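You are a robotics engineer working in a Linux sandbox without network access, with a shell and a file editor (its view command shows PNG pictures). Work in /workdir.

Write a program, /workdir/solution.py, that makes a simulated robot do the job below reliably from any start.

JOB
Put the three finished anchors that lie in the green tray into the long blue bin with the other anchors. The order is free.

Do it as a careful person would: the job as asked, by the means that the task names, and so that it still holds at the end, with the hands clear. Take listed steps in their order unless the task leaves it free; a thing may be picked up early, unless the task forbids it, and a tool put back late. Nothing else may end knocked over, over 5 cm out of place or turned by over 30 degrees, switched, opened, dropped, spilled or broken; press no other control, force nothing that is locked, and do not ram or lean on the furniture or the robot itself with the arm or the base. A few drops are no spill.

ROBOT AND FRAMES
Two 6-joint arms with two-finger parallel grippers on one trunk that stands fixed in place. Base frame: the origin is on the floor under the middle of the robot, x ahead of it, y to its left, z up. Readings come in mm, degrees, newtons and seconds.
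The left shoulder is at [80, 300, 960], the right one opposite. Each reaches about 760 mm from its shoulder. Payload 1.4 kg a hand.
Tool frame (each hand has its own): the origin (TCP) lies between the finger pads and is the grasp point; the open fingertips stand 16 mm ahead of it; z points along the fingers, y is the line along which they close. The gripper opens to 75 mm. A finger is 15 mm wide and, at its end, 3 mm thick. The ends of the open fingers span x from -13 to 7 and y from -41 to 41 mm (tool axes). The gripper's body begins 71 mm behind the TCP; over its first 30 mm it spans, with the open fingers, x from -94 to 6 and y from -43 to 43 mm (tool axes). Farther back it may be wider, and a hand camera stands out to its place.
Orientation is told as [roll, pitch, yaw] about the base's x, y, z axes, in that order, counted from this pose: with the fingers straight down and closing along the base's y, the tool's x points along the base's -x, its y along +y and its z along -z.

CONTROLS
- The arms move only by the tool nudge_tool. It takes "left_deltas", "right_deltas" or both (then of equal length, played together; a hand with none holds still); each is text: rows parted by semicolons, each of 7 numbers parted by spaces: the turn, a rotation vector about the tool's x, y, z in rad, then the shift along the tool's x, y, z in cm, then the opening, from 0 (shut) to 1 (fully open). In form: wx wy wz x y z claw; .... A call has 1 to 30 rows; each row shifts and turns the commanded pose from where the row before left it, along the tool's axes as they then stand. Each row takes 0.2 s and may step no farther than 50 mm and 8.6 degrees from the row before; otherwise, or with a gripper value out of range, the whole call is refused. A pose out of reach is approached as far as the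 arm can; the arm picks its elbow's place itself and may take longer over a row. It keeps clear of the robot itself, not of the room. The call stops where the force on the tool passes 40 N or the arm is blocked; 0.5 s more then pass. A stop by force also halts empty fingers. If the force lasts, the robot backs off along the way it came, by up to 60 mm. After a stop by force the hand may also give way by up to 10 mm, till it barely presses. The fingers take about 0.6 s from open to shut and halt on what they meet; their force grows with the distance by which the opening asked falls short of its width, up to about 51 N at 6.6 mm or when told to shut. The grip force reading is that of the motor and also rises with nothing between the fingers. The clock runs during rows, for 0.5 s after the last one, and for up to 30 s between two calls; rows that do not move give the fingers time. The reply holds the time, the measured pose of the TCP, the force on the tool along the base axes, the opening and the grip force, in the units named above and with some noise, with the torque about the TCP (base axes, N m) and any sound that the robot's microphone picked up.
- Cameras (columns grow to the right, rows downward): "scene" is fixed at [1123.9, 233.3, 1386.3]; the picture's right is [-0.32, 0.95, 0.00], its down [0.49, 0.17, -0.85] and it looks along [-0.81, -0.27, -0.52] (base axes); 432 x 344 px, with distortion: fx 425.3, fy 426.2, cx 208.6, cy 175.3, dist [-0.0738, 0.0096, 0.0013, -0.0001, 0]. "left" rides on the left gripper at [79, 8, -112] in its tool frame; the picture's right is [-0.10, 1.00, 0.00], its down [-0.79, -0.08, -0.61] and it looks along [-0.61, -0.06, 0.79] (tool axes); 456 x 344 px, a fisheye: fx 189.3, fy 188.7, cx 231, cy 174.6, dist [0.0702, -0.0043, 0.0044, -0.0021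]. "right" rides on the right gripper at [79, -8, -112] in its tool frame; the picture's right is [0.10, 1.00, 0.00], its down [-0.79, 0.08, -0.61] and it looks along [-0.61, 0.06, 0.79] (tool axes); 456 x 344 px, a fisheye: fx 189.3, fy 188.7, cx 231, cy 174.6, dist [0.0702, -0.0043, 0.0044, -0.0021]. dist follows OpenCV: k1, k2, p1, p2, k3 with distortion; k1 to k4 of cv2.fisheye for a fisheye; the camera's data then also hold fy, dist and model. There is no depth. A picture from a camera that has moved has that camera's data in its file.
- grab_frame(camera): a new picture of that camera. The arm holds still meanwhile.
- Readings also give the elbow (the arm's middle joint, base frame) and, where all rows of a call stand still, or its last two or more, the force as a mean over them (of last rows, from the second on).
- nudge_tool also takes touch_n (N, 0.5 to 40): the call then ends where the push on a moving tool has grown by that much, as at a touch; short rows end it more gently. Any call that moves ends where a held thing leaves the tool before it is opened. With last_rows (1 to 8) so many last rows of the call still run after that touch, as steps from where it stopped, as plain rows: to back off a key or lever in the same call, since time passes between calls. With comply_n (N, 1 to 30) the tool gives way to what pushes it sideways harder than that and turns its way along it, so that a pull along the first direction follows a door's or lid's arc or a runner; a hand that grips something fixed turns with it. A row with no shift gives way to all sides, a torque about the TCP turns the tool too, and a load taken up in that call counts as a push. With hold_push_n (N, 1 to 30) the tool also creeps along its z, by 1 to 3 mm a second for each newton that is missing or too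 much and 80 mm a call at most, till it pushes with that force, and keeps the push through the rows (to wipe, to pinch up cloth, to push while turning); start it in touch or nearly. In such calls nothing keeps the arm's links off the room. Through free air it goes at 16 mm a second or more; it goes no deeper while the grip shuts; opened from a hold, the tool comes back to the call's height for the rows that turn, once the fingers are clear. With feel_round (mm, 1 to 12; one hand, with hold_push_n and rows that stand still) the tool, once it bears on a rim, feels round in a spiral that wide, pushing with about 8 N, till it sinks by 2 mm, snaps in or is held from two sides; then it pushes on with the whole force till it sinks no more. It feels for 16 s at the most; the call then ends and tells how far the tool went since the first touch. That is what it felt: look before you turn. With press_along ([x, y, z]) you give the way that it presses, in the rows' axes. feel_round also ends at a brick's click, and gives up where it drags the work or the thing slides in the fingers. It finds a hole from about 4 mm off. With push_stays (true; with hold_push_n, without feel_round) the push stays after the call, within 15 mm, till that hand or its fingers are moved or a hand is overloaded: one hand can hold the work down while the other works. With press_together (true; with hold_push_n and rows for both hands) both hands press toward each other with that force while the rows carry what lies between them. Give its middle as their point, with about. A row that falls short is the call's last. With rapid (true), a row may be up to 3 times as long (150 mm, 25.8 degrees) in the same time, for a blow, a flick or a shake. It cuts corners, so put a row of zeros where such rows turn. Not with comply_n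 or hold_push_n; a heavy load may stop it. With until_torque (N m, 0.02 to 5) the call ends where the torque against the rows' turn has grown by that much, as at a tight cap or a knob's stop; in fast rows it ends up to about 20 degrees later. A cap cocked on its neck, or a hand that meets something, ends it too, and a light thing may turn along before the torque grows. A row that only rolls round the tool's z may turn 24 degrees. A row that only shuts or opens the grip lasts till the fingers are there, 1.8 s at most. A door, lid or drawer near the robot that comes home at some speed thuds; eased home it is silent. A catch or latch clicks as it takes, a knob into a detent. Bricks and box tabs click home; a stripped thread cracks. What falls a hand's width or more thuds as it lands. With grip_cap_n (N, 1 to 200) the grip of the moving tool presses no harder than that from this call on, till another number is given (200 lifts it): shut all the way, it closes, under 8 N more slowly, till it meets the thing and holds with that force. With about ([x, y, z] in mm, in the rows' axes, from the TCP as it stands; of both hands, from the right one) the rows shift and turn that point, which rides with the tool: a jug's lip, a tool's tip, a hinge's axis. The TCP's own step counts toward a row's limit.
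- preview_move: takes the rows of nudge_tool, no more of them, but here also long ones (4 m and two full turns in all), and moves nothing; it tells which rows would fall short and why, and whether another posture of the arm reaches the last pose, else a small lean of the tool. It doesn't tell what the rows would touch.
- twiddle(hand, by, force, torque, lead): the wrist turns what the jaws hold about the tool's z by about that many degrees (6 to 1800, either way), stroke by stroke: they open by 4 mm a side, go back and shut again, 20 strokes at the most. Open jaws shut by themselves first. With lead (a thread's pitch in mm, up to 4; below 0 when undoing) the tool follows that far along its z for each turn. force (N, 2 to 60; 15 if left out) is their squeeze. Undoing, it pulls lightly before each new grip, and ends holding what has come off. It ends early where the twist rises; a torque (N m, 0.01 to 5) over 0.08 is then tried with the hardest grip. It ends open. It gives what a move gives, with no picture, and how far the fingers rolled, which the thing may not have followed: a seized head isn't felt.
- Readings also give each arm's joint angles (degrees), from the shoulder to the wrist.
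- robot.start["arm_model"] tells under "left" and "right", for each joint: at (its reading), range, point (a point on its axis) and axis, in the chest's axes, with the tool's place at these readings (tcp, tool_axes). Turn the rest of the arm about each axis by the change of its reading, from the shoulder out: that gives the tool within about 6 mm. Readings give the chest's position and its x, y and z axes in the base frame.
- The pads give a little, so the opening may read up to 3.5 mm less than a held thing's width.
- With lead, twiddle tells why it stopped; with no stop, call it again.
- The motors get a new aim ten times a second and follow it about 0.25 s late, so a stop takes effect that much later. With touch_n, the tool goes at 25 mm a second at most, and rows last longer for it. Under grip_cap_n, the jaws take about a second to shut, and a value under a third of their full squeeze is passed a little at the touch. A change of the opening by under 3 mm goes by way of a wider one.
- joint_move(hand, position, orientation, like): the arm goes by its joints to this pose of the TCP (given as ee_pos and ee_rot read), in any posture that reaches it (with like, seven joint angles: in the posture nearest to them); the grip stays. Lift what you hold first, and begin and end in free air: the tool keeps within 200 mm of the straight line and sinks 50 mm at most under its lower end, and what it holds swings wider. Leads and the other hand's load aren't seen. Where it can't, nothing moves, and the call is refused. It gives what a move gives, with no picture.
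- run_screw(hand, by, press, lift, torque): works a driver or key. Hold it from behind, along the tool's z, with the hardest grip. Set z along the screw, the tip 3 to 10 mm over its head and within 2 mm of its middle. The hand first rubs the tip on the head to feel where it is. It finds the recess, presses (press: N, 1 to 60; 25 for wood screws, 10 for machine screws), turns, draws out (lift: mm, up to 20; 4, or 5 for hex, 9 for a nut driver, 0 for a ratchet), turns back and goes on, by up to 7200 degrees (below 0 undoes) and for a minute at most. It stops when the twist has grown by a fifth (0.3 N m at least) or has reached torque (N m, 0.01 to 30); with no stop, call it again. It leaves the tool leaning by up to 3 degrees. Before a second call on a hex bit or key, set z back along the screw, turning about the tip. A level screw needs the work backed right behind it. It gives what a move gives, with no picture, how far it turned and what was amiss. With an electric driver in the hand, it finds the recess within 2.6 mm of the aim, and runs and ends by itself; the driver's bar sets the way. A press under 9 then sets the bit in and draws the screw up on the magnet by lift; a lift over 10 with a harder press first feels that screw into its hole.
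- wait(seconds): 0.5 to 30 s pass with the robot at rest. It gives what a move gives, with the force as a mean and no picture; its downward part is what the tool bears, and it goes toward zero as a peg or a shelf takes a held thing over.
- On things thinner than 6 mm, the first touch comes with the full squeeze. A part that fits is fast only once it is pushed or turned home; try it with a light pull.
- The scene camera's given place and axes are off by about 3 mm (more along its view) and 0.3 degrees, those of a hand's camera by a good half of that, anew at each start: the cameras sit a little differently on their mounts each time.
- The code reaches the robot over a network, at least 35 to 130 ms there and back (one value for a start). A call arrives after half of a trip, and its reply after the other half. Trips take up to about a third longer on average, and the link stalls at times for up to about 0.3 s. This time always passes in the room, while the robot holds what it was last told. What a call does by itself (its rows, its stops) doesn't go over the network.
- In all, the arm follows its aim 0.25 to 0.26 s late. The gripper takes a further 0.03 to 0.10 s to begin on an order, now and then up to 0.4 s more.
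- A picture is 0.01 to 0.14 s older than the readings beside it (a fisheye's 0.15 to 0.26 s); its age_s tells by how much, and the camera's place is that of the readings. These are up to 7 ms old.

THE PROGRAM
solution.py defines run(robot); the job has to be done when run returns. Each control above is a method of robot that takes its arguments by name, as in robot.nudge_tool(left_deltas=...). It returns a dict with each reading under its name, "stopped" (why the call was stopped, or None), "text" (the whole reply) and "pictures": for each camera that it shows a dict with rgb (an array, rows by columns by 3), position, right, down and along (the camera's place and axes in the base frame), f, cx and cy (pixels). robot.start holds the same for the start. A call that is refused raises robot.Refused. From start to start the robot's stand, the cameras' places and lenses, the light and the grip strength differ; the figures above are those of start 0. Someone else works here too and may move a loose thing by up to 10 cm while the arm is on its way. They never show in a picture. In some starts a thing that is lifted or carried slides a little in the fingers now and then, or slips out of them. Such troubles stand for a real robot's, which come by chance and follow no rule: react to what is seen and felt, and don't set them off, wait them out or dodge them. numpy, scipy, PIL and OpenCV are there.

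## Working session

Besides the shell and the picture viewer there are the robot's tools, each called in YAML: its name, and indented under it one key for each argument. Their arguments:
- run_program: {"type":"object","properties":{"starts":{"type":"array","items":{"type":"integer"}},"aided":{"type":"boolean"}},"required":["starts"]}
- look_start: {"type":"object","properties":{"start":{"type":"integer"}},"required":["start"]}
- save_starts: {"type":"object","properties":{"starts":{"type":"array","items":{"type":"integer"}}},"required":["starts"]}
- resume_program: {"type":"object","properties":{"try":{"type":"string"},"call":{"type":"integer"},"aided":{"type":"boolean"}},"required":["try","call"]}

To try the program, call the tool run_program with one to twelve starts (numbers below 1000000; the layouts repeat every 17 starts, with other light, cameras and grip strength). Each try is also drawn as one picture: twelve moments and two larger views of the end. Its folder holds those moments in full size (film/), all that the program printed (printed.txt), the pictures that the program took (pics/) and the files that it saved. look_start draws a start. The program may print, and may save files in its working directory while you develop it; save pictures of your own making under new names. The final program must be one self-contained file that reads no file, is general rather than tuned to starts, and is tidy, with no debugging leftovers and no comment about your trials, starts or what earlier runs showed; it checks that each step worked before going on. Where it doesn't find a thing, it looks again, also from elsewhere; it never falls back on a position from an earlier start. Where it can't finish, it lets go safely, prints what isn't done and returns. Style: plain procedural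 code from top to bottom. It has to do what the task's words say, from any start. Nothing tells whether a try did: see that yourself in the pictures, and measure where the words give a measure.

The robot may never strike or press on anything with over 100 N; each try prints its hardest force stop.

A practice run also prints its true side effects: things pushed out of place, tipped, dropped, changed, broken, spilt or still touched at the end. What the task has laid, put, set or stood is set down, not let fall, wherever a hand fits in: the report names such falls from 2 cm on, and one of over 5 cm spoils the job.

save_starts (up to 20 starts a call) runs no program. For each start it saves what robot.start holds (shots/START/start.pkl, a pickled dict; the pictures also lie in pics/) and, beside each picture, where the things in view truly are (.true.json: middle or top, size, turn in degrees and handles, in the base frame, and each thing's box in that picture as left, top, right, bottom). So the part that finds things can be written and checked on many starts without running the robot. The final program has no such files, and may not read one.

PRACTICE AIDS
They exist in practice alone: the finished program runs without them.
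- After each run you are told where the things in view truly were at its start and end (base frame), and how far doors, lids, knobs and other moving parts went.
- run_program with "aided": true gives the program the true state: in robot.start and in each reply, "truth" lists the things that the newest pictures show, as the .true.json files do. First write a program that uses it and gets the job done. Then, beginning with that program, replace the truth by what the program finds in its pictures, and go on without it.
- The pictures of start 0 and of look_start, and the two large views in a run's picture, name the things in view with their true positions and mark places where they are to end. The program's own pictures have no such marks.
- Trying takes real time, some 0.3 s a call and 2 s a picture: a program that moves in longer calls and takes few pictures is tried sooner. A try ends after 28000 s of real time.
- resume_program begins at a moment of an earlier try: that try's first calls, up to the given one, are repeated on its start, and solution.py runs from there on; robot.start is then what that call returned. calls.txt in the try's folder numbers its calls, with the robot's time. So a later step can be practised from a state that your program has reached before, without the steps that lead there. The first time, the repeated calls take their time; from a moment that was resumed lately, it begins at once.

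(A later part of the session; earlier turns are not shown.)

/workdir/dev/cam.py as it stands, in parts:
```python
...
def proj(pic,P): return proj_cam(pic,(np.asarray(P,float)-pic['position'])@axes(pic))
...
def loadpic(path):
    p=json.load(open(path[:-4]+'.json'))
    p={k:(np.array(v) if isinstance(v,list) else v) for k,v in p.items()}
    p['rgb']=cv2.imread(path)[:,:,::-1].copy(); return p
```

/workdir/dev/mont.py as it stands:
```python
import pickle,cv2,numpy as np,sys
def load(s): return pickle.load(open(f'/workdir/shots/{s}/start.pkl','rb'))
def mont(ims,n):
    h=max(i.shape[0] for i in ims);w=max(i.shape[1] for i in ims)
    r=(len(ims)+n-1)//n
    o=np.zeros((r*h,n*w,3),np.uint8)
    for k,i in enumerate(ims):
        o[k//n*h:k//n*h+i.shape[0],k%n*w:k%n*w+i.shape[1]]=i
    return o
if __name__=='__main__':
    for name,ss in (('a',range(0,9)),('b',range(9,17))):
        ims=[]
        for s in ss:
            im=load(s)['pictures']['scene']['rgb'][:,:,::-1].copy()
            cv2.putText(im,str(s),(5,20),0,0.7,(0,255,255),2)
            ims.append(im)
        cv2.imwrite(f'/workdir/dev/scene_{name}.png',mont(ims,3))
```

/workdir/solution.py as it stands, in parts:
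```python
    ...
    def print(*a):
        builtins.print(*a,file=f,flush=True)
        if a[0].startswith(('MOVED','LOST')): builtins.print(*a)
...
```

View /workdir/dev/v.png

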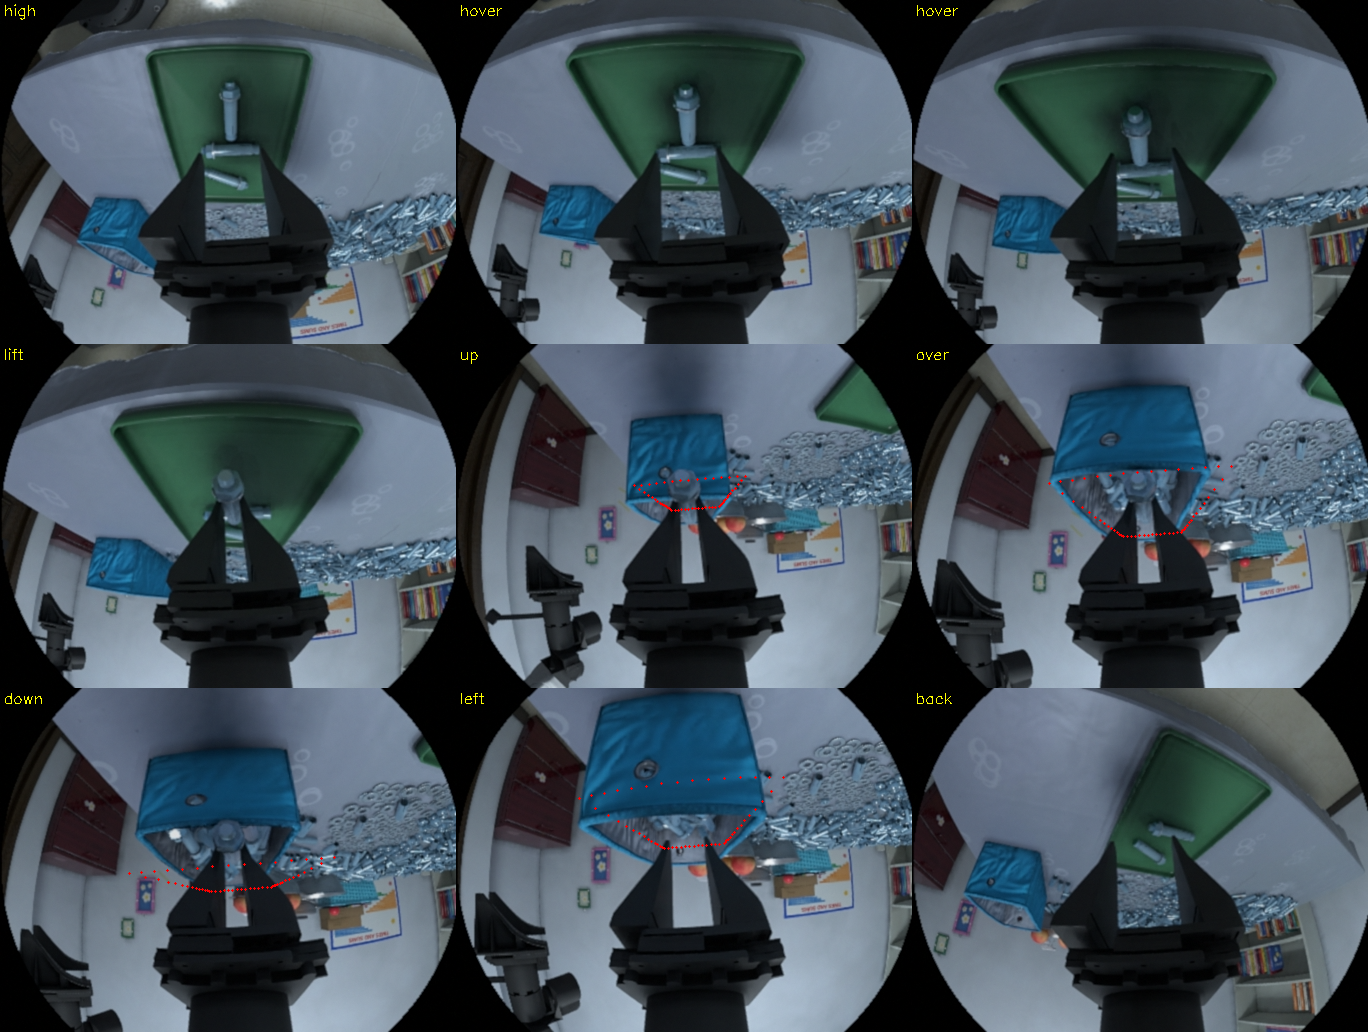

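```bash
cd /workdir/dev; cat > gt.py <<'E'
import numpy as np,json
from cam import *
from mont import load,mont
def offset(s):
    T=json.load(open(f'/workdir/shots/{s%17}/pics/000_scene.true.json'))['things']
    a=max([t['centre'] for t in T if t['name']=='finished anchor'],key=lambda c:c[1])
    return np.array(a)-[477,232,763]
def uv(u,v,z,o): return np.array([539+.7071*(u+v),-191+.7071*(v-u),z])+o
E
cat > t3.py <<'E'
from gt import *
np.set_printoptions(suppress=True,precision=2,linewidth=200)
ims=[]
for s in range(17):
    o=offset(s); d=load(s); p=d['pictures']['scene']; im=cv2.GaussianBlur(p['rgb'].astype(np.float32),(0,0),.7)
    def col(P):
        u=proj(p,P).round().astype(int); c=im[min(u[1],343),u[0]]+4; return np.array([c.mean(),np.log(c[1]/c[0]),np.log(c[2]/c[1])])
    print(s,'cloth',col(uv(-260,70,750,o)),'tray',col(uv(-286,205,752,o)),'bin',col(uv(0,60,820,o)),'rim',col(uv(0,-56,860,o)),'anch',col(np.array([477,232,763])+o),col(np.array([554,143,763])+o))
def maps(rgb):
    im=cv2.GaussianBlur(rgb.astype(np.float32),(0,0),.7)+6
    a=np.log(im[...,1]/im[...,0]); b=np.log(im[...,2]/im[...,1])
    return [rgb[:,:,::-1],cv2.applyColorMap(np.clip(a*400+40,0,255).astype(np.uint8),cv2.COLORMAP_TURBO),cv2.applyColorMap(np.clip(b*300+128,0,255).astype(np.uint8),cv2.COLORMAP_TURBO)]
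for f in ('033_right','036_right','030_scene'):
    ims+=maps(loadpic(f'../runs/003_start0/pics/{f}.png')['rgb'])
cv2.imwrite('v.png',mont(ims,3))
E
python3 t3.py
```

```text
0 cloth [134.62   0.13   0.15] tray [82.75  0.5  -0.21] bin [68.12  1.41  0.36] rim [72.88  0.47  0.25] anch [134.32   0.27   0.12] [105.54   0.36   0.15]
1 cloth [133.7    0.12   0.13] tray [70.04  0.56 -0.25] bin [71.65  1.25  0.34] rim [75.33  0.16  0.18] anch [62.46  0.39  0.01] [92.97  0.34  0.12]
2 cloth [178.37   0.12   0.16] tray [98.58  0.58 -0.26] bin [87.26  0.32  0.24] rim [111.5    0.11   0.17] anch [123.97   0.28   0.1 ] [165.32   0.22   0.1 ]
3 cloth [171.21   0.1    0.16] tray [100.22   0.43  -0.17] bin [86.48  1.15  0.37] rim [132.84   0.14   0.18] anch [166.1    0.17   0.09] [93.5   0.33  0.09]
4 cloth [131.54   0.12   0.14] tray [69.37  0.6  -0.26] bin [70.56  1.26  0.36] rim [73.83  0.22  0.22] anch [66.34  0.42 -0.01] [133.6    0.27   0.1 ]
5 cloth [188.14   0.1    0.12] tray [94.66  0.58 -0.28] bin [102.81   0.8    0.28] rim [136.43   0.13   0.14] anch [107.22   0.4   -0.05] [198.23   0.2    0.06]
6 cloth [147.9    0.08   0.15] tray [87.14  0.44 -0.14] bin [76.52  1.23  0.36] rim [88.43  0.25  0.23] anch [126.29   0.22   0.12] [132.18   0.24   0.11]
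7 cloth [151.31   0.07   0.1 ] tray [84.87  0.4  -0.22] bin [73.87  1.13  0.32] rim [84.88  0.14  0.17] anch [111.98   0.23   0.06] [147.57   0.18   0.06]
8 cloth [175.57   0.16   0.15] tray [120.53   0.46  -0.15] bin [92.94  1.28  0.36] rim [105.58   0.42   0.23] anch [180.08   0.27   0.08] [126.88   0.39   0.14]
9 cloth [191.01   0.08   0.08] tray [103.81   0.57  -0.34] bin [105.87   1.16   0.28] rim [119.88   0.15   0.12] anch [142.53   0.23   0.06] [187.22   0.23   0.04]
10 cloth [179.26   0.13   0.13] tray [101.01   0.63  -0.29] bin [98.68  1.26  0.33] rim [90.03  0.51  0.27] anch [143.99   0.29   0.08] [138.29   0.36   0.1 ]
11 cloth [196.17   0.11   0.13] tray [185.77   0.2   -0.04] bin [94.9   1.27  0.35] rim [133.99   0.23   0.19] anch [230.53   0.15   0.03] [226.49   0.16   0.05]
12 cloth [179.39   0.13   0.19] tray [162.35   0.2    0.06] bin [90.87  1.31  0.41] rim [131.45   0.2    0.23] anch [96.53  0.33  0.14] [135.71   0.29   0.13]
13 cloth [143.48   0.12   0.14] tray [78.73  0.59 -0.26] bin [77.22  1.27  0.36] rim [96.66  0.32  0.22] anch [121.99   0.27   0.09] [110.4    0.34   0.12]
14 cloth [148.61   0.12   0.12] tray [84.33  0.52 -0.26] bin [78.36  1.24  0.33] rim [112.47   0.14   0.13] anch [97.65  0.31  0.07] [96.72  0.36  0.12]
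15 cloth [196.6    0.08   0.12] tray [112.18   0.53  -0.28] bin [105.05   1.16   0.32] rim [115.13   0.27   0.18] anch [168.57   0.22   0.08] [136.9    0.31   0.09]
16 cloth [127.83   0.68   0.26] tray [79.88  0.6  -0.26] bin [131.1    0.75   0.26] rim [93.3   0.15  0.19] anch [96.13  0.31  0.08] [49.24  0.57 -0.  ]
```

View /workdir/dev/v.png

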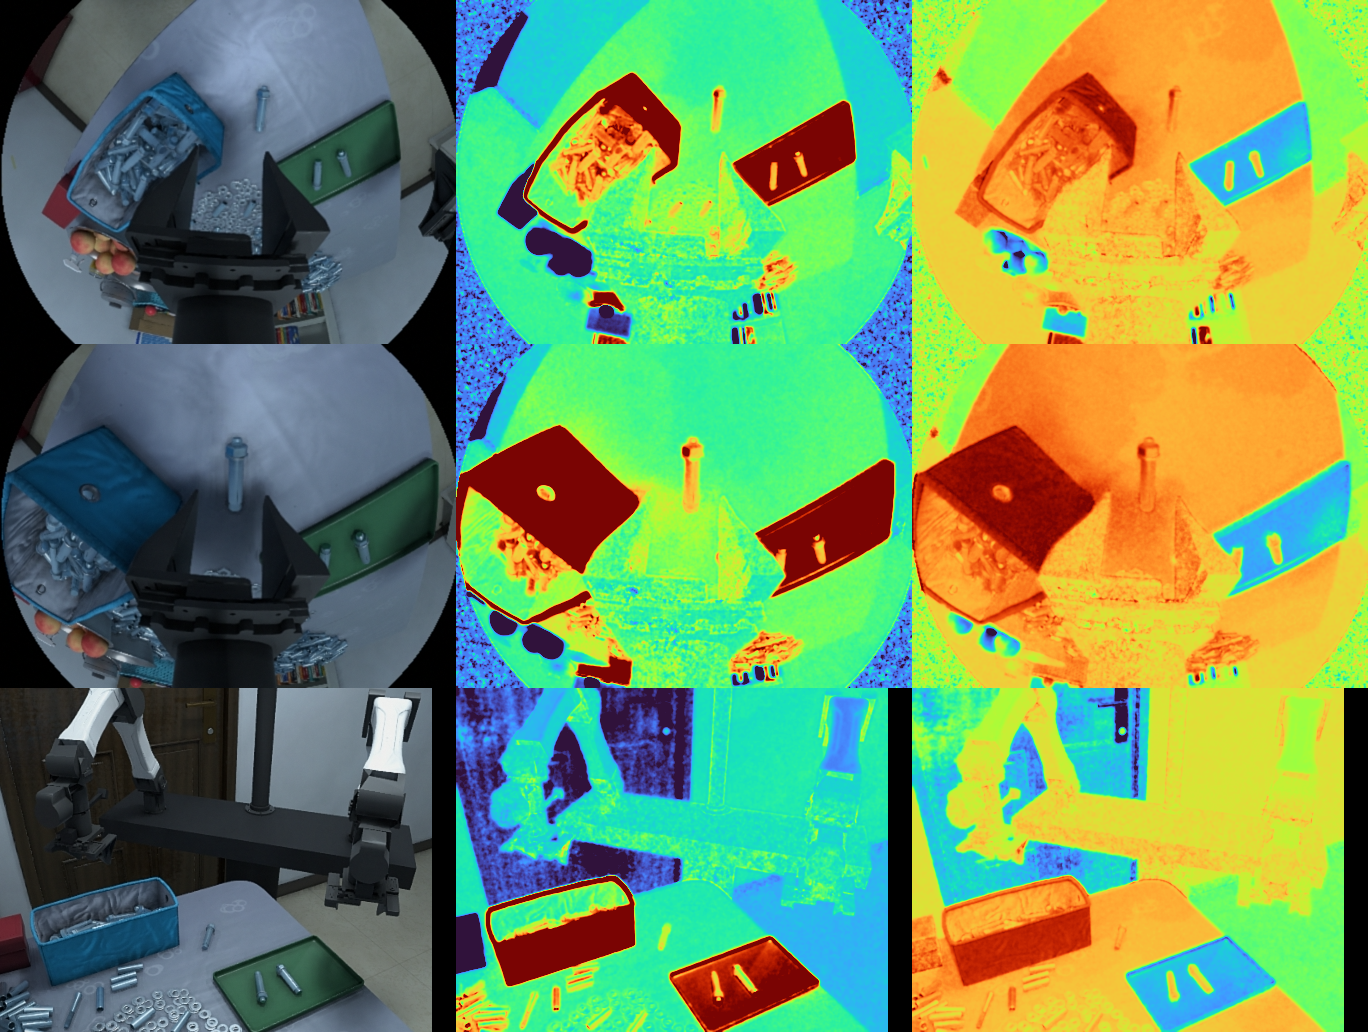

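```bash
cd /workdir/dev; cat > t4.py <<'E'
from gt import *
acc=[];acct=[]
U,V=np.meshgrid(np.arange(-160,160.1,.5),np.arange(-80,80.1,.5))
U2,V2=np.meshgrid(np.arange(-160,160.1,.5),np.arange(-100,100.1,.5))
def samp(p,U,V,z,o):
    P=np.stack([539+.7071*(U+V),-191+.7071*(V-U),z+0*U],-1)+o
    m=proj(p,P).astype(np.float32)
    return cv2.remap(p['rgb'],m[...,0],m[...,1],cv2.INTER_CUBIC)[:,:,::-1]
for s in (3,7,11,2,9,0):
    o=offset(s); p=load(s)['pictures']['scene']
    im=samp(p,U,V,859,o).copy()
    for x in range(-150,151,10): cv2.line(im,(int((x+160)*2),0),(int((x+160)*2),8 if x%50 else 16),(0,255,255),1)
    cv2.rectangle(im,(int((160-138.5)*2),int((80-59.5)*2)),(int((160+138.5)*2),int((80+59.5)*2)),(0,0,255),1)
    cv2.rectangle(im,(int((160-128)*2),int((80-50)*2)),(int((160+128)*2),int((80+50)*2)),(0,255,255),1)
    acc.append(im)
cv2.imwrite('v.png',mont(acc,2))
E
python3 t4.py
```

```text
(no output)
```

View /workdir/dev/v.png

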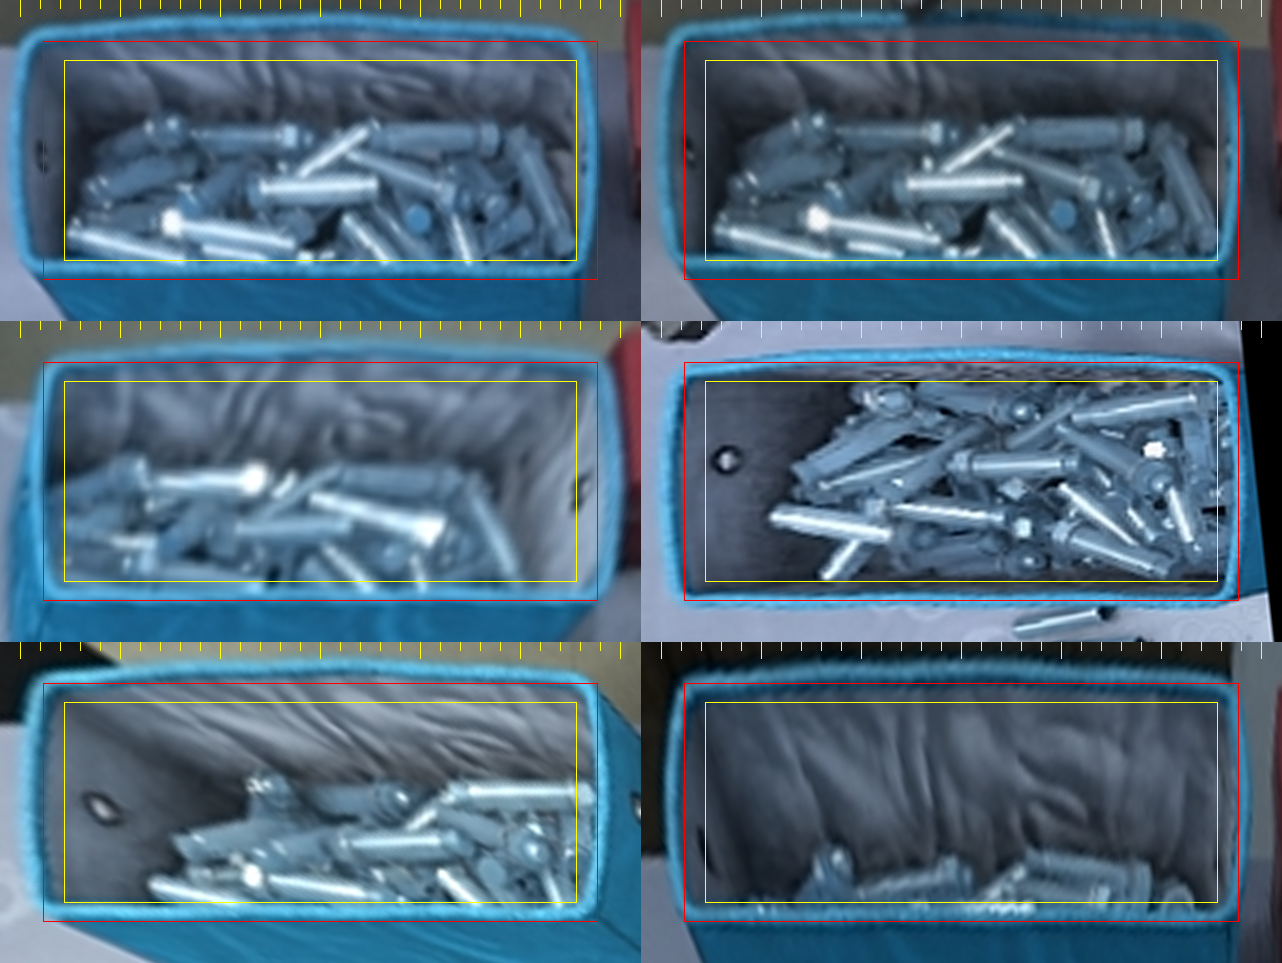

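save_starts:
  starts: [17,18,19,20,21,22,23,24,25,26,27,28,29,30,31,32,33,45,46,50]

```text
shots/17: start.pkl, pics/000_scene.true.json, pics/000_right.true.json, pics/000_left.true.json
shots/18: start.pkl, pics/000_scene.true.json, pics/000_right.true.json, pics/000_left.true.json
shots/19: start.pkl, pics/000_scene.true.json, pics/000_right.true.json, pics/000_left.true.json
shots/20: start.pkl, pics/000_scene.true.json, pics/000_right.true.json, pics/000_left.true.json
shots/21: start.pkl, pics/000_scene.true.json, pics/000_right.true.json, pics/000_left.true.json
shots/22: start.pkl, pics/000_scene.true.json, pics/000_right.true.json, pics/000_left.true.json
shots/23: start.pkl, pics/000_scene.true.json, pics/000_right.true.json, pics/000_left.true.json
shots/24: start.pkl, pics/000_scene.true.json, pics/000_right.true.json, pics/000_left.true.json
shots/25: start.pkl, pics/000_scene.true.json, pics/000_right.true.json, pics/000_left.true.json
shots/26: start.pkl, pics/000_scene.true.json, pics/000_right.true.json, pics/000_left.true.json
shots/27: start.pkl, pics/000_scene.true.json, pics/000_right.true.json, pics/000_left.true.json
shots/28: start.pkl, pics/000_scene.true.json, pics/000_right.true.json, pics/000_left.true.json
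shots/29: start.pkl, pics/000_scene.true.json, pics/000_right.true.json, pics/000_left.true.json
shots/30: start.pkl, pics/000_scene.true.json, pics/000_right.true.json, pics/000_left.true.json
shots/31: start.pkl, pics/000_scene.true.json, pics/000_right.true.json, pics/000_left.true.json
shots/32: start.pkl, pics/000_scene.true.json, pics/000_right.true.json, pics/000_left.true.json
shots/33: start.pkl, pics/000_scene.true.json, pics/000_right.true.json, pics/000_left.true.json
shots/45: start.pkl, pics/000_scene.true.json, pics/000_right.true.json, pics/000_left.true.json
shots/46: start.pkl, pics/000_scene.true.json, pics/000_right.true.json, pics/000_left.true.json
shots/50: start.pkl, pics/000_scene.true.json, pics/000_right.true.json, pics/000_left.true.json
```

```bash
cd /workdir/dev; cat > t5.py <<'E'
from gt import *
from scipy.optimize import least_squares
from scipy.ndimage import map_coordinates
np.set_printoptions(suppress=True,precision=1,linewidth=200)
# per-point rim offsets: 24 stations, each with a free outward offset; common height and tube radius
t=np.linspace(-1,1,9)*.88; s=np.linspace(-1,1,5)*.75
base=np.array([(x*135,sg*58) for sg in(-1,1) for x in t]+[(sg*137,y*55) for sg in(-1,1) for y in s])
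out=np.array([(0,sg) for sg in(-1,1) for x in t]+[(sg,0) for sg in(-1,1) for y in s],float)
def W(q,z,o): return np.array([uv(a,b,z,o) for a,b in q])
obs=[]
for st in list(range(34))+[45,46,50]:
    o=offset(st); p=load(st)['pictures']['scene']
    im=p['rgb'].astype(np.float32)+6
    E=(im[...,1]+im[...,2]-2*im[...,0])/im.sum(2)
    for i in range(len(base)):
        d=np.arange(-20,14,.5)
        U=proj(p,W(base[i]+d[:,None]*out[i],864,o))
        if U.min()<1 or U[:,1].max()>342: continue
        e=map_coordinates(E,U[:,::-1].T,order=1)
        if e.max()<.5: continue
        k=np.argmax(e>.45)
        if k>0 and e[:k].min()<.3: obs.append((st,i,p,o,W([base[i]+d[k]*out[i]],864,o)[0]))
print(len(obs))
def res(x):
    r=[]
    for st,i,p,o,X in obs:
        C=W([base[i]+x[2+i]*out[i]],x[0],o)[0]; n=W([base[i]+out[i]],0,o)[0]-W([base[i]],0,o)[0]
        tan=np.cross(n,[0,0,1]); m=np.cross(tan,X-p['position']); m/=np.linalg.norm(m); m*=np.sign(m@n)
        r.append((C-X)@m-x[1])
    return np.array(r)
f=least_squares(res,np.r_[864,3,np.zeros(len(base))],loss='soft_l1',max_nfev=8)
print(f.x[:2],np.std(f.fun)); print((base+f.x[2:,None]*out).T)
E
python3 t5.py
```

```text
623
[859.5   0.2] 3.873520313370374
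[[-118.8  -89.1  -59.4  -29.7    0.    29.7   59.4   89.1  118.8 -118.8  -89.1  -59.4  -29.7    0.    29.7   59.4   89.1  118.8 -134.8 -137.9 -139.5 -137.9 -135.5  138.5  141.1  141.   139.9  139.1]
 [ -55.5  -57.7  -61.   -60.7  -62.6  -63.3  -60.4  -59.6  -57.2   54.6   55.4   55.8   55.3   54.9   55.1   55.9   55.5   55.5  -41.2  -20.6    0.    20.6   41.2  -41.2  -20.6    0.    20.6   41.2]]
```

```bash
cd /workdir/dev; sed -i 's/{s%17}/{s}/' gt.py; python3 - <<'E'
import sys; sys.path.insert(0,'.')
from gt import *
print([(s,offset(s)[:2].tolist()) for s in list(range(34))+[45,46,50] if (offset(s)!=offset(s%17)).any()])
E
cat >> t5.py <<'E'
r=f.fun; S=np.array([o[0] for o in obs])
print([(s,round(float(np.median(abs(r[S==s]))),1),round(float(r[S==s].std()),1)) for s in np.unique(S)[:20].tolist()])
E
sed -i "s/if e.max()<.5: continue/if e.max()<.45: continue/; s/k=np.argmax(e>.45)/k=np.argmax(e>.42)/; s/loss='soft_l1',max_nfev=8/loss='cauchy',max_nfev=15/" t5.py; python3 t5.py; python3 - <<'E'
import sys; sys.path.insert(0,'/workdir/dev')
from gt import *
ims=[]
for s in (2,11,12,16,28,29):
    im=load(s)['pictures']['scene']['rgb'].astype(np.float32)+6
    E=(im[...,1]+im[...,2]-2*im[...,0])/im.sum(2)
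    ims.append(cv2.applyColorMap(np.clip(E*255,0,255).astype(np.uint8),cv2.COLORMAP_TURBO)[120:])
cv2.imwrite('/workdir/dev/v.png',mont(ims,3))
E
```

```text
[]
845
[858.2   2.2] 3.992713720671776
[[-118.8  -89.1  -59.4  -29.7    0.    29.7   59.4   89.1  118.8 -118.8  -89.1  -59.4  -29.7    0.    29.7   59.4   89.1  118.8 -137.7 -141.4 -142.1 -141.6 -139.5  138.8  141.6  139.9  140.   140.4]
 [ -57.4  -61.1  -62.7  -64.8  -65.1  -64.9  -62.7  -61.   -59.    55.9   56.4   56.2   55.6   56.8   55.7   56.1   56.5   57.1  -41.2  -20.6    0.    20.6   41.2  -41.2  -20.6    0.    20.6   41.2]]
[(0, 1.0, 1.8), (1, 6.0, 6.1), (2, 2.0, 2.3), (3, 4.0, 5.1), (4, 4.9, 4.7), (5, 2.7, 4.1), (6, 2.0, 3.4), (7, 4.1, 4.5), (8, 1.6, 1.9), (9, 0.8, 1.5), (10, 2.8, 3.1), (11, 1.5, 2.6), (12, 7.4, 7.2), (13, 1.4, 2.0), (14, 4.4, 4.5), (15, 1.1, 1.4), (16, 0.7, 3.3), (17, 6.5, 2.5), (18, 1.4, 2.9), (19, 6.3, 6.4)]
```

View /workdir/dev/v.png

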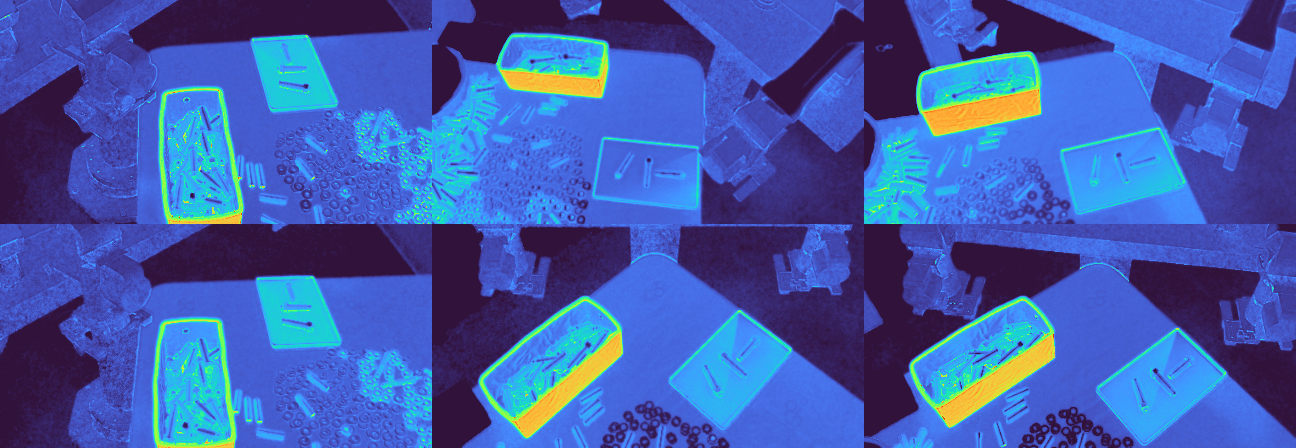

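```bash
cd /workdir/dev; cat > part1.py <<'E'
"""Put the three finished anchors from the green tray into the blue bin.

The tray lies before the left arm and the bin before the right one. So the left hand lays
each anchor on a bare patch of the table, and the right hand sets it on the heap in the bin.
Lengths are in mm, angles in degrees, places in the base frame.
"""
from types import SimpleNamespace

import cv2
import numpy as np
from scipy import ndimage
from scipy.spatial.transform import Rotation

ANCHORS = 3
ANCHOR_LENGTH, ANCHOR_WIDTH = 75.0, 16.0
TRAY_HALF, TRAY_HEIGHT, TRAY_FLOOR = np.array([130.0, 80.0]), 16.0, 2.0
BIN_HALF, BIN_HEIGHT, RIM_RADIUS = np.array([141.0, 60.0]), 109.0, 2.5
FULL_OPENING, TIP_LENGTH = 75.0, 16.0
UP = np.array([0.0, 0.0, 1.0])
FINGERS_DOWN = np.diag([-1.0, 1.0, -1.0])


# ---------------------------------------------------------------- geometry

def turn(vector):
    """Rotation matrix of a rotation vector in degrees."""
    return Rotation.from_rotvec(vector, degrees=True).as_matrix()


def heading(angle):
    return np.array([np.cos(np.radians(angle)), np.sin(np.radians(angle)), 0.0])


def bearing(vector):
    return float(np.degrees(np.arctan2(vector[1], vector[0])))


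def fold(angle):
    """The angle of a line, brought within a quarter turn of zero."""
    return (angle + 90.0) % 180.0 - 90.0


def at_height(point, z):
    return np.array([point[0], point[1], z], float)


def tool_axes(yaw, tilt=0.0, roll=0.0):
    """Fingers down, tilted to point toward the heading yaw, and rolled about that heading."""
    return turn([0, 0, yaw]) @ turn([roll, 0, 0]) @ turn([0, -tilt, 0]) @ FINGERS_DOWN


def gap_to(box, half, points):
    """Level distance of points from the outline of a box; negative inside it."""
    over = np.abs(((points - box.centre) @ box.axes)[..., :2]) - half
    return np.linalg.norm(np.maximum(over, 0), axis=-1) + np.minimum(over.max(axis=-1), 0)


# ---------------------------------------------------------------- pictures

def camera_axes(pic):
    return np.column_stack([pic["right"], pic["down"], pic["along"]])


def project(pic, points):
    x, y, z = np.moveaxis((points - pic["position"]) @ camera_axes(pic), -1, 0)
    k = pic["dist"]
    if pic["model"] == "fisheye":
        r = np.hypot(x, y) + 1e-9
        t = np.arctan2(r, z)
        scale = t * (1 + k[0] * t**2 + k[1] * t**4 + k[2] * t**6 + k[3] * t**8) / r
        u, v = x * scale, y * scale
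        valid = t < 1.05
    else:
        x, y = x / np.maximum(z, 1.0), y / np.maximum(z, 1.0)
        r2 = x * x + y * y
        scale = 1 + k[0] * r2 + k[1] * r2**2 + k[4] * r2**3
        u = x * scale + 2 * k[2] * x * y + k[3] * (r2 + 2 * x * x)
        v = y * scale + k[2] * (r2 + 2 * y * y) + 2 * k[3] * x * y
        valid = r2 < 1.5
    return np.where(valid, pic["f"] * u + pic["cx"], -9), np.where(valid, pic["fy"] * v + pic["cy"], -9)


def cast(pic, pixels, z):
    """Where the rays of pixels meet the level plane at height z."""
    lens = np.array([[pic["f"], 0, pic["cx"]], [0, pic["fy"], pic["cy"]], [0, 0, 1]])
    undistort = cv2.fisheye.undistortPoints if pic["model"] == "fisheye" else cv2.undistortPoints
    flat = undistort(np.asarray(pixels, float).reshape(-1, 1, 2), lens, np.asarray(pic["dist"], float))
    rays = np.column_stack([flat.reshape(-1, 2), np.ones(len(flat))]) @ camera_axes(pic).T
    return pic["position"] + rays * ((z - pic["position"][2]) / np.minimum(rays[:, 2:], -0.05))


def sample(pic, image, points):
    """Values of an image at an array of places, and whether these are in the picture."""
    u, v = project(pic, points)
    inside = (u > 0) & (v > 0) & (u < image.shape[1] - 1) & (v < image.shape[0] - 1)
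    values = cv2.remap(image, u.astype(np.float32), v.astype(np.float32), cv2.INTER_LINEAR,
                       borderMode=cv2.BORDER_REPLICATE)
    return values, inside


def log_colours(pic):
    return np.log(cv2.GaussianBlur(pic["rgb"].astype(np.float32), (0, 0), 0.6) + 8)


def blueness(pic):
    rgb = cv2.GaussianBlur(pic["rgb"].astype(np.float32), (0, 0), 0.5)
    total = rgb.sum(axis=2)
    lack_of_red = rgb[..., 1] + rgb[..., 2] - 2 * rgb[..., 0]
    return (rgb[..., 2] > rgb[..., 1]) * lack_of_red / (total + 0.25 * float(np.median(total)) + 10)


def level_grid(centre, half, step):
    """Places on a level square; the first index runs along x, the second along y."""
    ticks = np.arange(-round(half / step), round(half / step) + 1) * step
    x, y = np.meshgrid(ticks, ticks, indexing="ij")
    return centre + np.stack([x, y, 0 * x], axis=-1)


def disc(diameter):
    size = int(diameter) | 1
    return cv2.getStructuringElement(cv2.MORPH_ELLIPSE, (size, size))


def largest_hull(mask):
    """Convex outline of the largest patch of a mask, or None."""
    count, labels, stats, _ = cv2.connectedComponentsWithStats(mask.astype(np.uint8))
    if count < 2 or stats[1:, cv2.CC_STAT_AREA].max() < 80:
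        return None
    return cv2.convexHull(cv2.findNonZero(np.uint8(labels == 1 + np.argmax(stats[1:, cv2.CC_STAT_AREA]))))


def box_from_outline(pic, hull, half, z=None):
    """A level rectangle from its outline in a picture; without z, its known size gives its height."""
    eye = pic["position"]
    plane = eye[2] - 500 if z is None else z
    (x, y), size, angle = cv2.minAreaRect(cast(pic, hull, plane)[:, :2].astype(np.float32))
    if min(size) < 10:
        return None
    yaw = fold(angle if size[0] > size[1] else angle + 90)
    scale = 2 * half.sum() / sum(size) if z is None else 1.0
    misfit = np.abs(np.array([max(size), min(size)]) * scale / (2 * half) - 1).max()
    return SimpleNamespace(centre=eye + scale * (np.array([x, y, plane]) - eye), axes=turn([0, 0, yaw]),
                           misfit=misfit)


# ---------------------------------------------------------------- finding the tray and the bin

def find_tray(pic, table=None):
    red, green, blue = np.moveaxis(log_colours(pic), -1, 0)
    mask = (green - red > 0.24) & (green > blue) & (green > np.log(25))
    hull = largest_hull(cv2.morphologyEx(np.uint8(mask), cv2.MORPH_CLOSE, disc(3)))
    if hull is None:
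        return None
    tray = box_from_outline(pic, hull, TRAY_HALF, None if table is None else table + 0.7 * TRAY_HEIGHT)
    return tray if tray is not None and tray.misfit < 0.2 else None


def rim_outline():
    """Points on the bin's slightly bulging rim, with their inward normals, in the bin's own axes."""
    points, normals = [], []
    for side in (-1, 1):
        for t in np.linspace(-0.88, 0.88, 23):
            points.append([t * BIN_HALF[0], side * (BIN_HALF[1] + 1 - 5 * t * t), 0])
            normals.append([0, -side, 0])
        for t in np.linspace(-0.7, 0.7, 11):
            points.append([side * (BIN_HALF[0] - 3 * t * t), t * BIN_HALF[1], 0])
            normals.append([-side, 0, 0])
    return np.array(points), np.array(normals, float)


def fit_rim(pic, guess, pivot, shift_spread, turn_spread):
    """Move a guess of the bin till its rim lies on the edge between the blue piping and the lining."""
    blue = blueness(pic)
    outline, normals = rim_outline()
    centre, axes = guess.centre, guess.axes
    prior = np.diag(1.0 / np.r_[shift_spread, np.radians(turn_spread)] ** 2)
    total = np.zeros(6)
    for reach in (32, 22, 14, 8, 6):
        points, inward = centre + outline @ axes.T, normals @ axes.T
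        across = np.cross(np.cross(inward, axes[:, 2]), points - pic["position"])
        across *= (np.sign(np.sum(across * inward, axis=1)) / np.linalg.norm(across, axis=1))[:, None]
        offsets = np.arange(-reach - 6, reach + 6.1, 0.5)
        profile, inside = sample(pic, blue, points[:, None] + offsets[:, None] * across[:, None])
        profile = np.clip(profile, 0.1, 0.55)
        edge = -ndimage.gaussian_filter1d(profile, 3, axis=1, order=1)
        edge *= (ndimage.maximum_filter1d(profile, 17, axis=1) > 0.36) * ndimage.minimum_filter1d(inside, 9, axis=1)
        best = np.argmax(edge * np.exp(-0.5 * (offsets / (reach + 2.0)) ** 2), axis=1)
        seen = edge[np.arange(len(best)), best] > 0.012
        miss = offsets[best] - RIM_RADIUS
        slopes = np.hstack([across, np.cross(points - pivot, across)])
        step = np.zeros(6)
        for width in (reach, reach / 2, reach / 3, reach / 3):
            weight = seen / (1 + ((miss - slopes @ step) / width) ** 2) ** 2 / 9.0
            step = np.linalg.solve(slopes.T @ (weight[:, None] * slopes) + prior,
                                   slopes.T @ (weight * miss) - prior @ total)
        total += step
        spin = turn(np.degrees(step[3:]))
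        centre, axes = pivot + spin @ (centre - pivot) + step[:3], spin @ axes
    fits = seen & (np.abs(miss - slopes @ step) < 4.5)
    sides = [np.sum(fits & (normals[:, 1] == side)) for side in (-1, 1)]
    if min(sides) < 5 or fits.sum() < 18:
        return None
    return SimpleNamespace(centre=centre, axes=axes, support=int(fits.sum()))


def find_bin(pic, table=None):
    """The bin as its rim's middle and axes, the first along its length."""
    blue = blueness(pic)
    hull = largest_hull(cv2.morphologyEx(np.uint8(blue > 0.38), cv2.MORPH_CLOSE, disc(3)))
    if hull is None:
        return None
    within = cv2.fillConvexPoly(np.zeros(blue.shape, np.uint8), hull, 1)
    hull = largest_hull(cv2.morphologyEx(np.uint8(within & (blue < 0.38)), cv2.MORPH_OPEN, disc(5)))
    if hull is None:
        return None
    guess = box_from_outline(pic, hull, BIN_HALF - 4, None if table is None else table + BIN_HEIGHT)
    if guess is None:
        return None
    return fit_rim(pic, guess, guess.centre, [60, 60, 60 if table is None else 0.1], [0.01, 0.01, 10])
E
cat > t6.py <<'E'
import gt, numpy as np, part1 as S
from mont import load
np.set_printoptions(suppress=True,precision=1,linewidth=200)
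for s in list(range(34))+[45,46,50]:
    o=gt.offset(s); p=load(s)['pictures']['scene']
    b=S.find_bin(p); t=S.find_tray(p); b2=S.find_bin(p,750); t2=S.find_tray(p,750)
    f=lambda x,c: None if x is None else '%s %.0f %s'%((x.centre-o-c).round().astype(int),S.bearing(x.axes[:,0]),getattr(x,'support',None) or round(x.misfit,2))
    print(s,f(b,[539,-191,859]),'|',f(b2,[539,-191,859]),'|',f(t,[516,191,761]),'|',f(t2,[516,191,761]))
E
python3 t6.py
```

```text
0 [-2  0 -2] -46 68 | [0 1 0] -46 68 | [11  1 12] -45 0.02 | [0 0 0] -45 0.04
1 [-6 -3  5] -45 68 | [-11  -4   0] -45 67 | [ 8 -9 22] -45 0.0 | [-11  -1   0] -45 0.03
2 [-7  6 -8] -45 65 | [ 49 -52   0] -45 29 | [  8 -12  14] -45 0.01 | [1 2 0] -45 0.02
3 [-8  2  2] -44 67 | [-9  2  0] -45 66 | [-6  4  8] -45 0.0 | [-10   6   0] -45 0.01
4 [-9 -5 -3] -44 64 | [-6 -6  0] -44 65 | [  6 -14  15] -45 0.01 | [-6 -4  0] -45 0.03
5 [ 1 -9  5] -44 41 | None | [  3 -14  12] -44 0.01 | [-4 -5  0] -44 0.02
6 None | None | [12 -2  8] -45 0.01 | [ 4 -2  0] -45 0.02
7 [-12  -4  -6] -45 47 | [-9 -2  0] -45 45 | [-7 -2  2] -45 0.0 | [-8 -1  0] -45 0.01
8 [1 4 1] -46 68 | [0 4 0] -46 68 | [11  5 13] -45 0.01 | [1 4 0] -45 0.03
9 [-8 -2 -4] -45 51 | [-3 -2  0] -45 51 | [ 16 -16  15] -45 0.02 | [ 1 -4  0] -45 0.04
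10 [4 1 1] -45 66 | [3 1 0] -45 67 | [21 -9 18] -45 0.01 | [4 3 0] -45 0.04
11 None | None | [ 4  4 10] -45 0.0 | [2 2 0] -45 0.01
12 None | [-43  29   0] -47 33 | [-1 -4  9] -45 0.0 | [-6 -5  0] -45 0.01
13 [16  0 11] -46 48 | [4 0 0] -46 51 | [21 -7 19] -45 0.01 | [1 2 0] -45 0.03
14 [-4  1  5] -46 67 | [-10  -2   0] -45 68 | [16 -2 22] -45 0.01 | [-8  1  0] -45 0.05
15 [3 2 3] -46 67 | [0 2 0] -46 67 | [17 -4 17] -45 0.01 | [0 2 0] -45 0.03
16 [-8  5  1] -45 67 | [-9  5  0] -45 68 | [ 10 -19  27] -45 0.02 | [-5 11  0] -45 0.05
17 None | None | [11 -1  9] -45 0.0 | [2 3 0] -45 0.01
18 None | None | [0 5 8] -45 0.01 | [-4  4  0] -45 0.02
19 None | None | [20  1 27] -45 0.02 | [-10  -3   0] -45 0.05
20 None | None | [ 31 -16  21] -45 0.0 | [  7 -10   0] -45 0.03
21 None | None | [ 2 -1 10] -45 0.01 | [-3 -1  0] -45 0.02
22 [ 2 -2  1] -45 66 | [ 1 -2  0] -45 66 | [ 6 -2  8] -45 0.0 | [ 2 -1  0] -45 0.01
23 [-3 -2 -1] -45 68 | [-2 -2  0] -45 68 | [ 8 -4 12] -45 0.0 | [1 1 0] -45 0.02
24 None | None | [10  1 20] -45 0.0 | [-1 -2  0] -45 0.02
25 [ 8 -2  2] -46 68 | [ 5 -3  0] -46 67 | [23 -3 15] -45 0.01 | [ 7 -1  0] -45 0.03
26 [-4 -5 -3] -45 67 | [-1 -4  0] -45 68 | [-1 -4  2] -45 0.0 | [-3 -4  0] -45 0.0
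27 None | None | [ 8 -4  4] -45 0.0 | [ 5 -2  0] -45 0.01
28 [0 0 0] -44 67 | [0 0 0] -44 66 | [ 6  1 12] -45 0.0 | [0 4 0] -45 0.01
29 [-8  1 -2] -45 65 | [-6  1  0] -45 66 | [-2  0  5] -45 0.0 | [-4  1  0] -45 0.01
30 None | None | [-1 -1  5] -45 0.0 | [-3 -2  0] -45 0.01
31 [-2 -2 -9] -45 68 | [ 4 -7  0] -45 67 | [ 12 -13   8] -45 0.01 | [ 8 -5  0] -45 0.02
32 None | [-33  35   0] -46 34 | [0 1 3] -45 0.0 | [-1  1  0] -45 0.01
33 [-8 -6 -2] -45 64 | [-5 -6  0] -45 68 | [  7 -17  13] -45 0.01 | [-4 -8  0] -45 0.03
45 [-7  4 -2] -44 67 | [-4  4  0] -45 68 | [17 -8 20] -45 0.02 | [-3  5  0] -45 0.04
46 None | [  1 -12   0] -45 45 | [ 23 -17  25] -45 0.01 | [-5 -9  0] -45 0.03
50 [-2 -9  5] -45 68 | [ -8 -12   0] -45 68 | [ 8 -8 15] -45 0.0 | [-7 -7  0] -45 0.03
```

```bash
cd /workdir/dev; python3 - <<'E'
import cv2,numpy as np,part1 as S
from mont import *
ims=[]
for s in (6,11,17,19,21,24):
    p=load(s)['pictures']['scene']; E=S.blueness(p)
    ims.append(cv2.applyColorMap(np.clip(E*350,0,255).astype(np.uint8),cv2.COLORMAP_TURBO)[100:])
for s in (17,19,21): ims.append(load(s)['pictures']['scene']['rgb'][100:,:,::-1])
cv2.imwrite('v.png',mont(ims,3))
E
```

```text
(no output)
```

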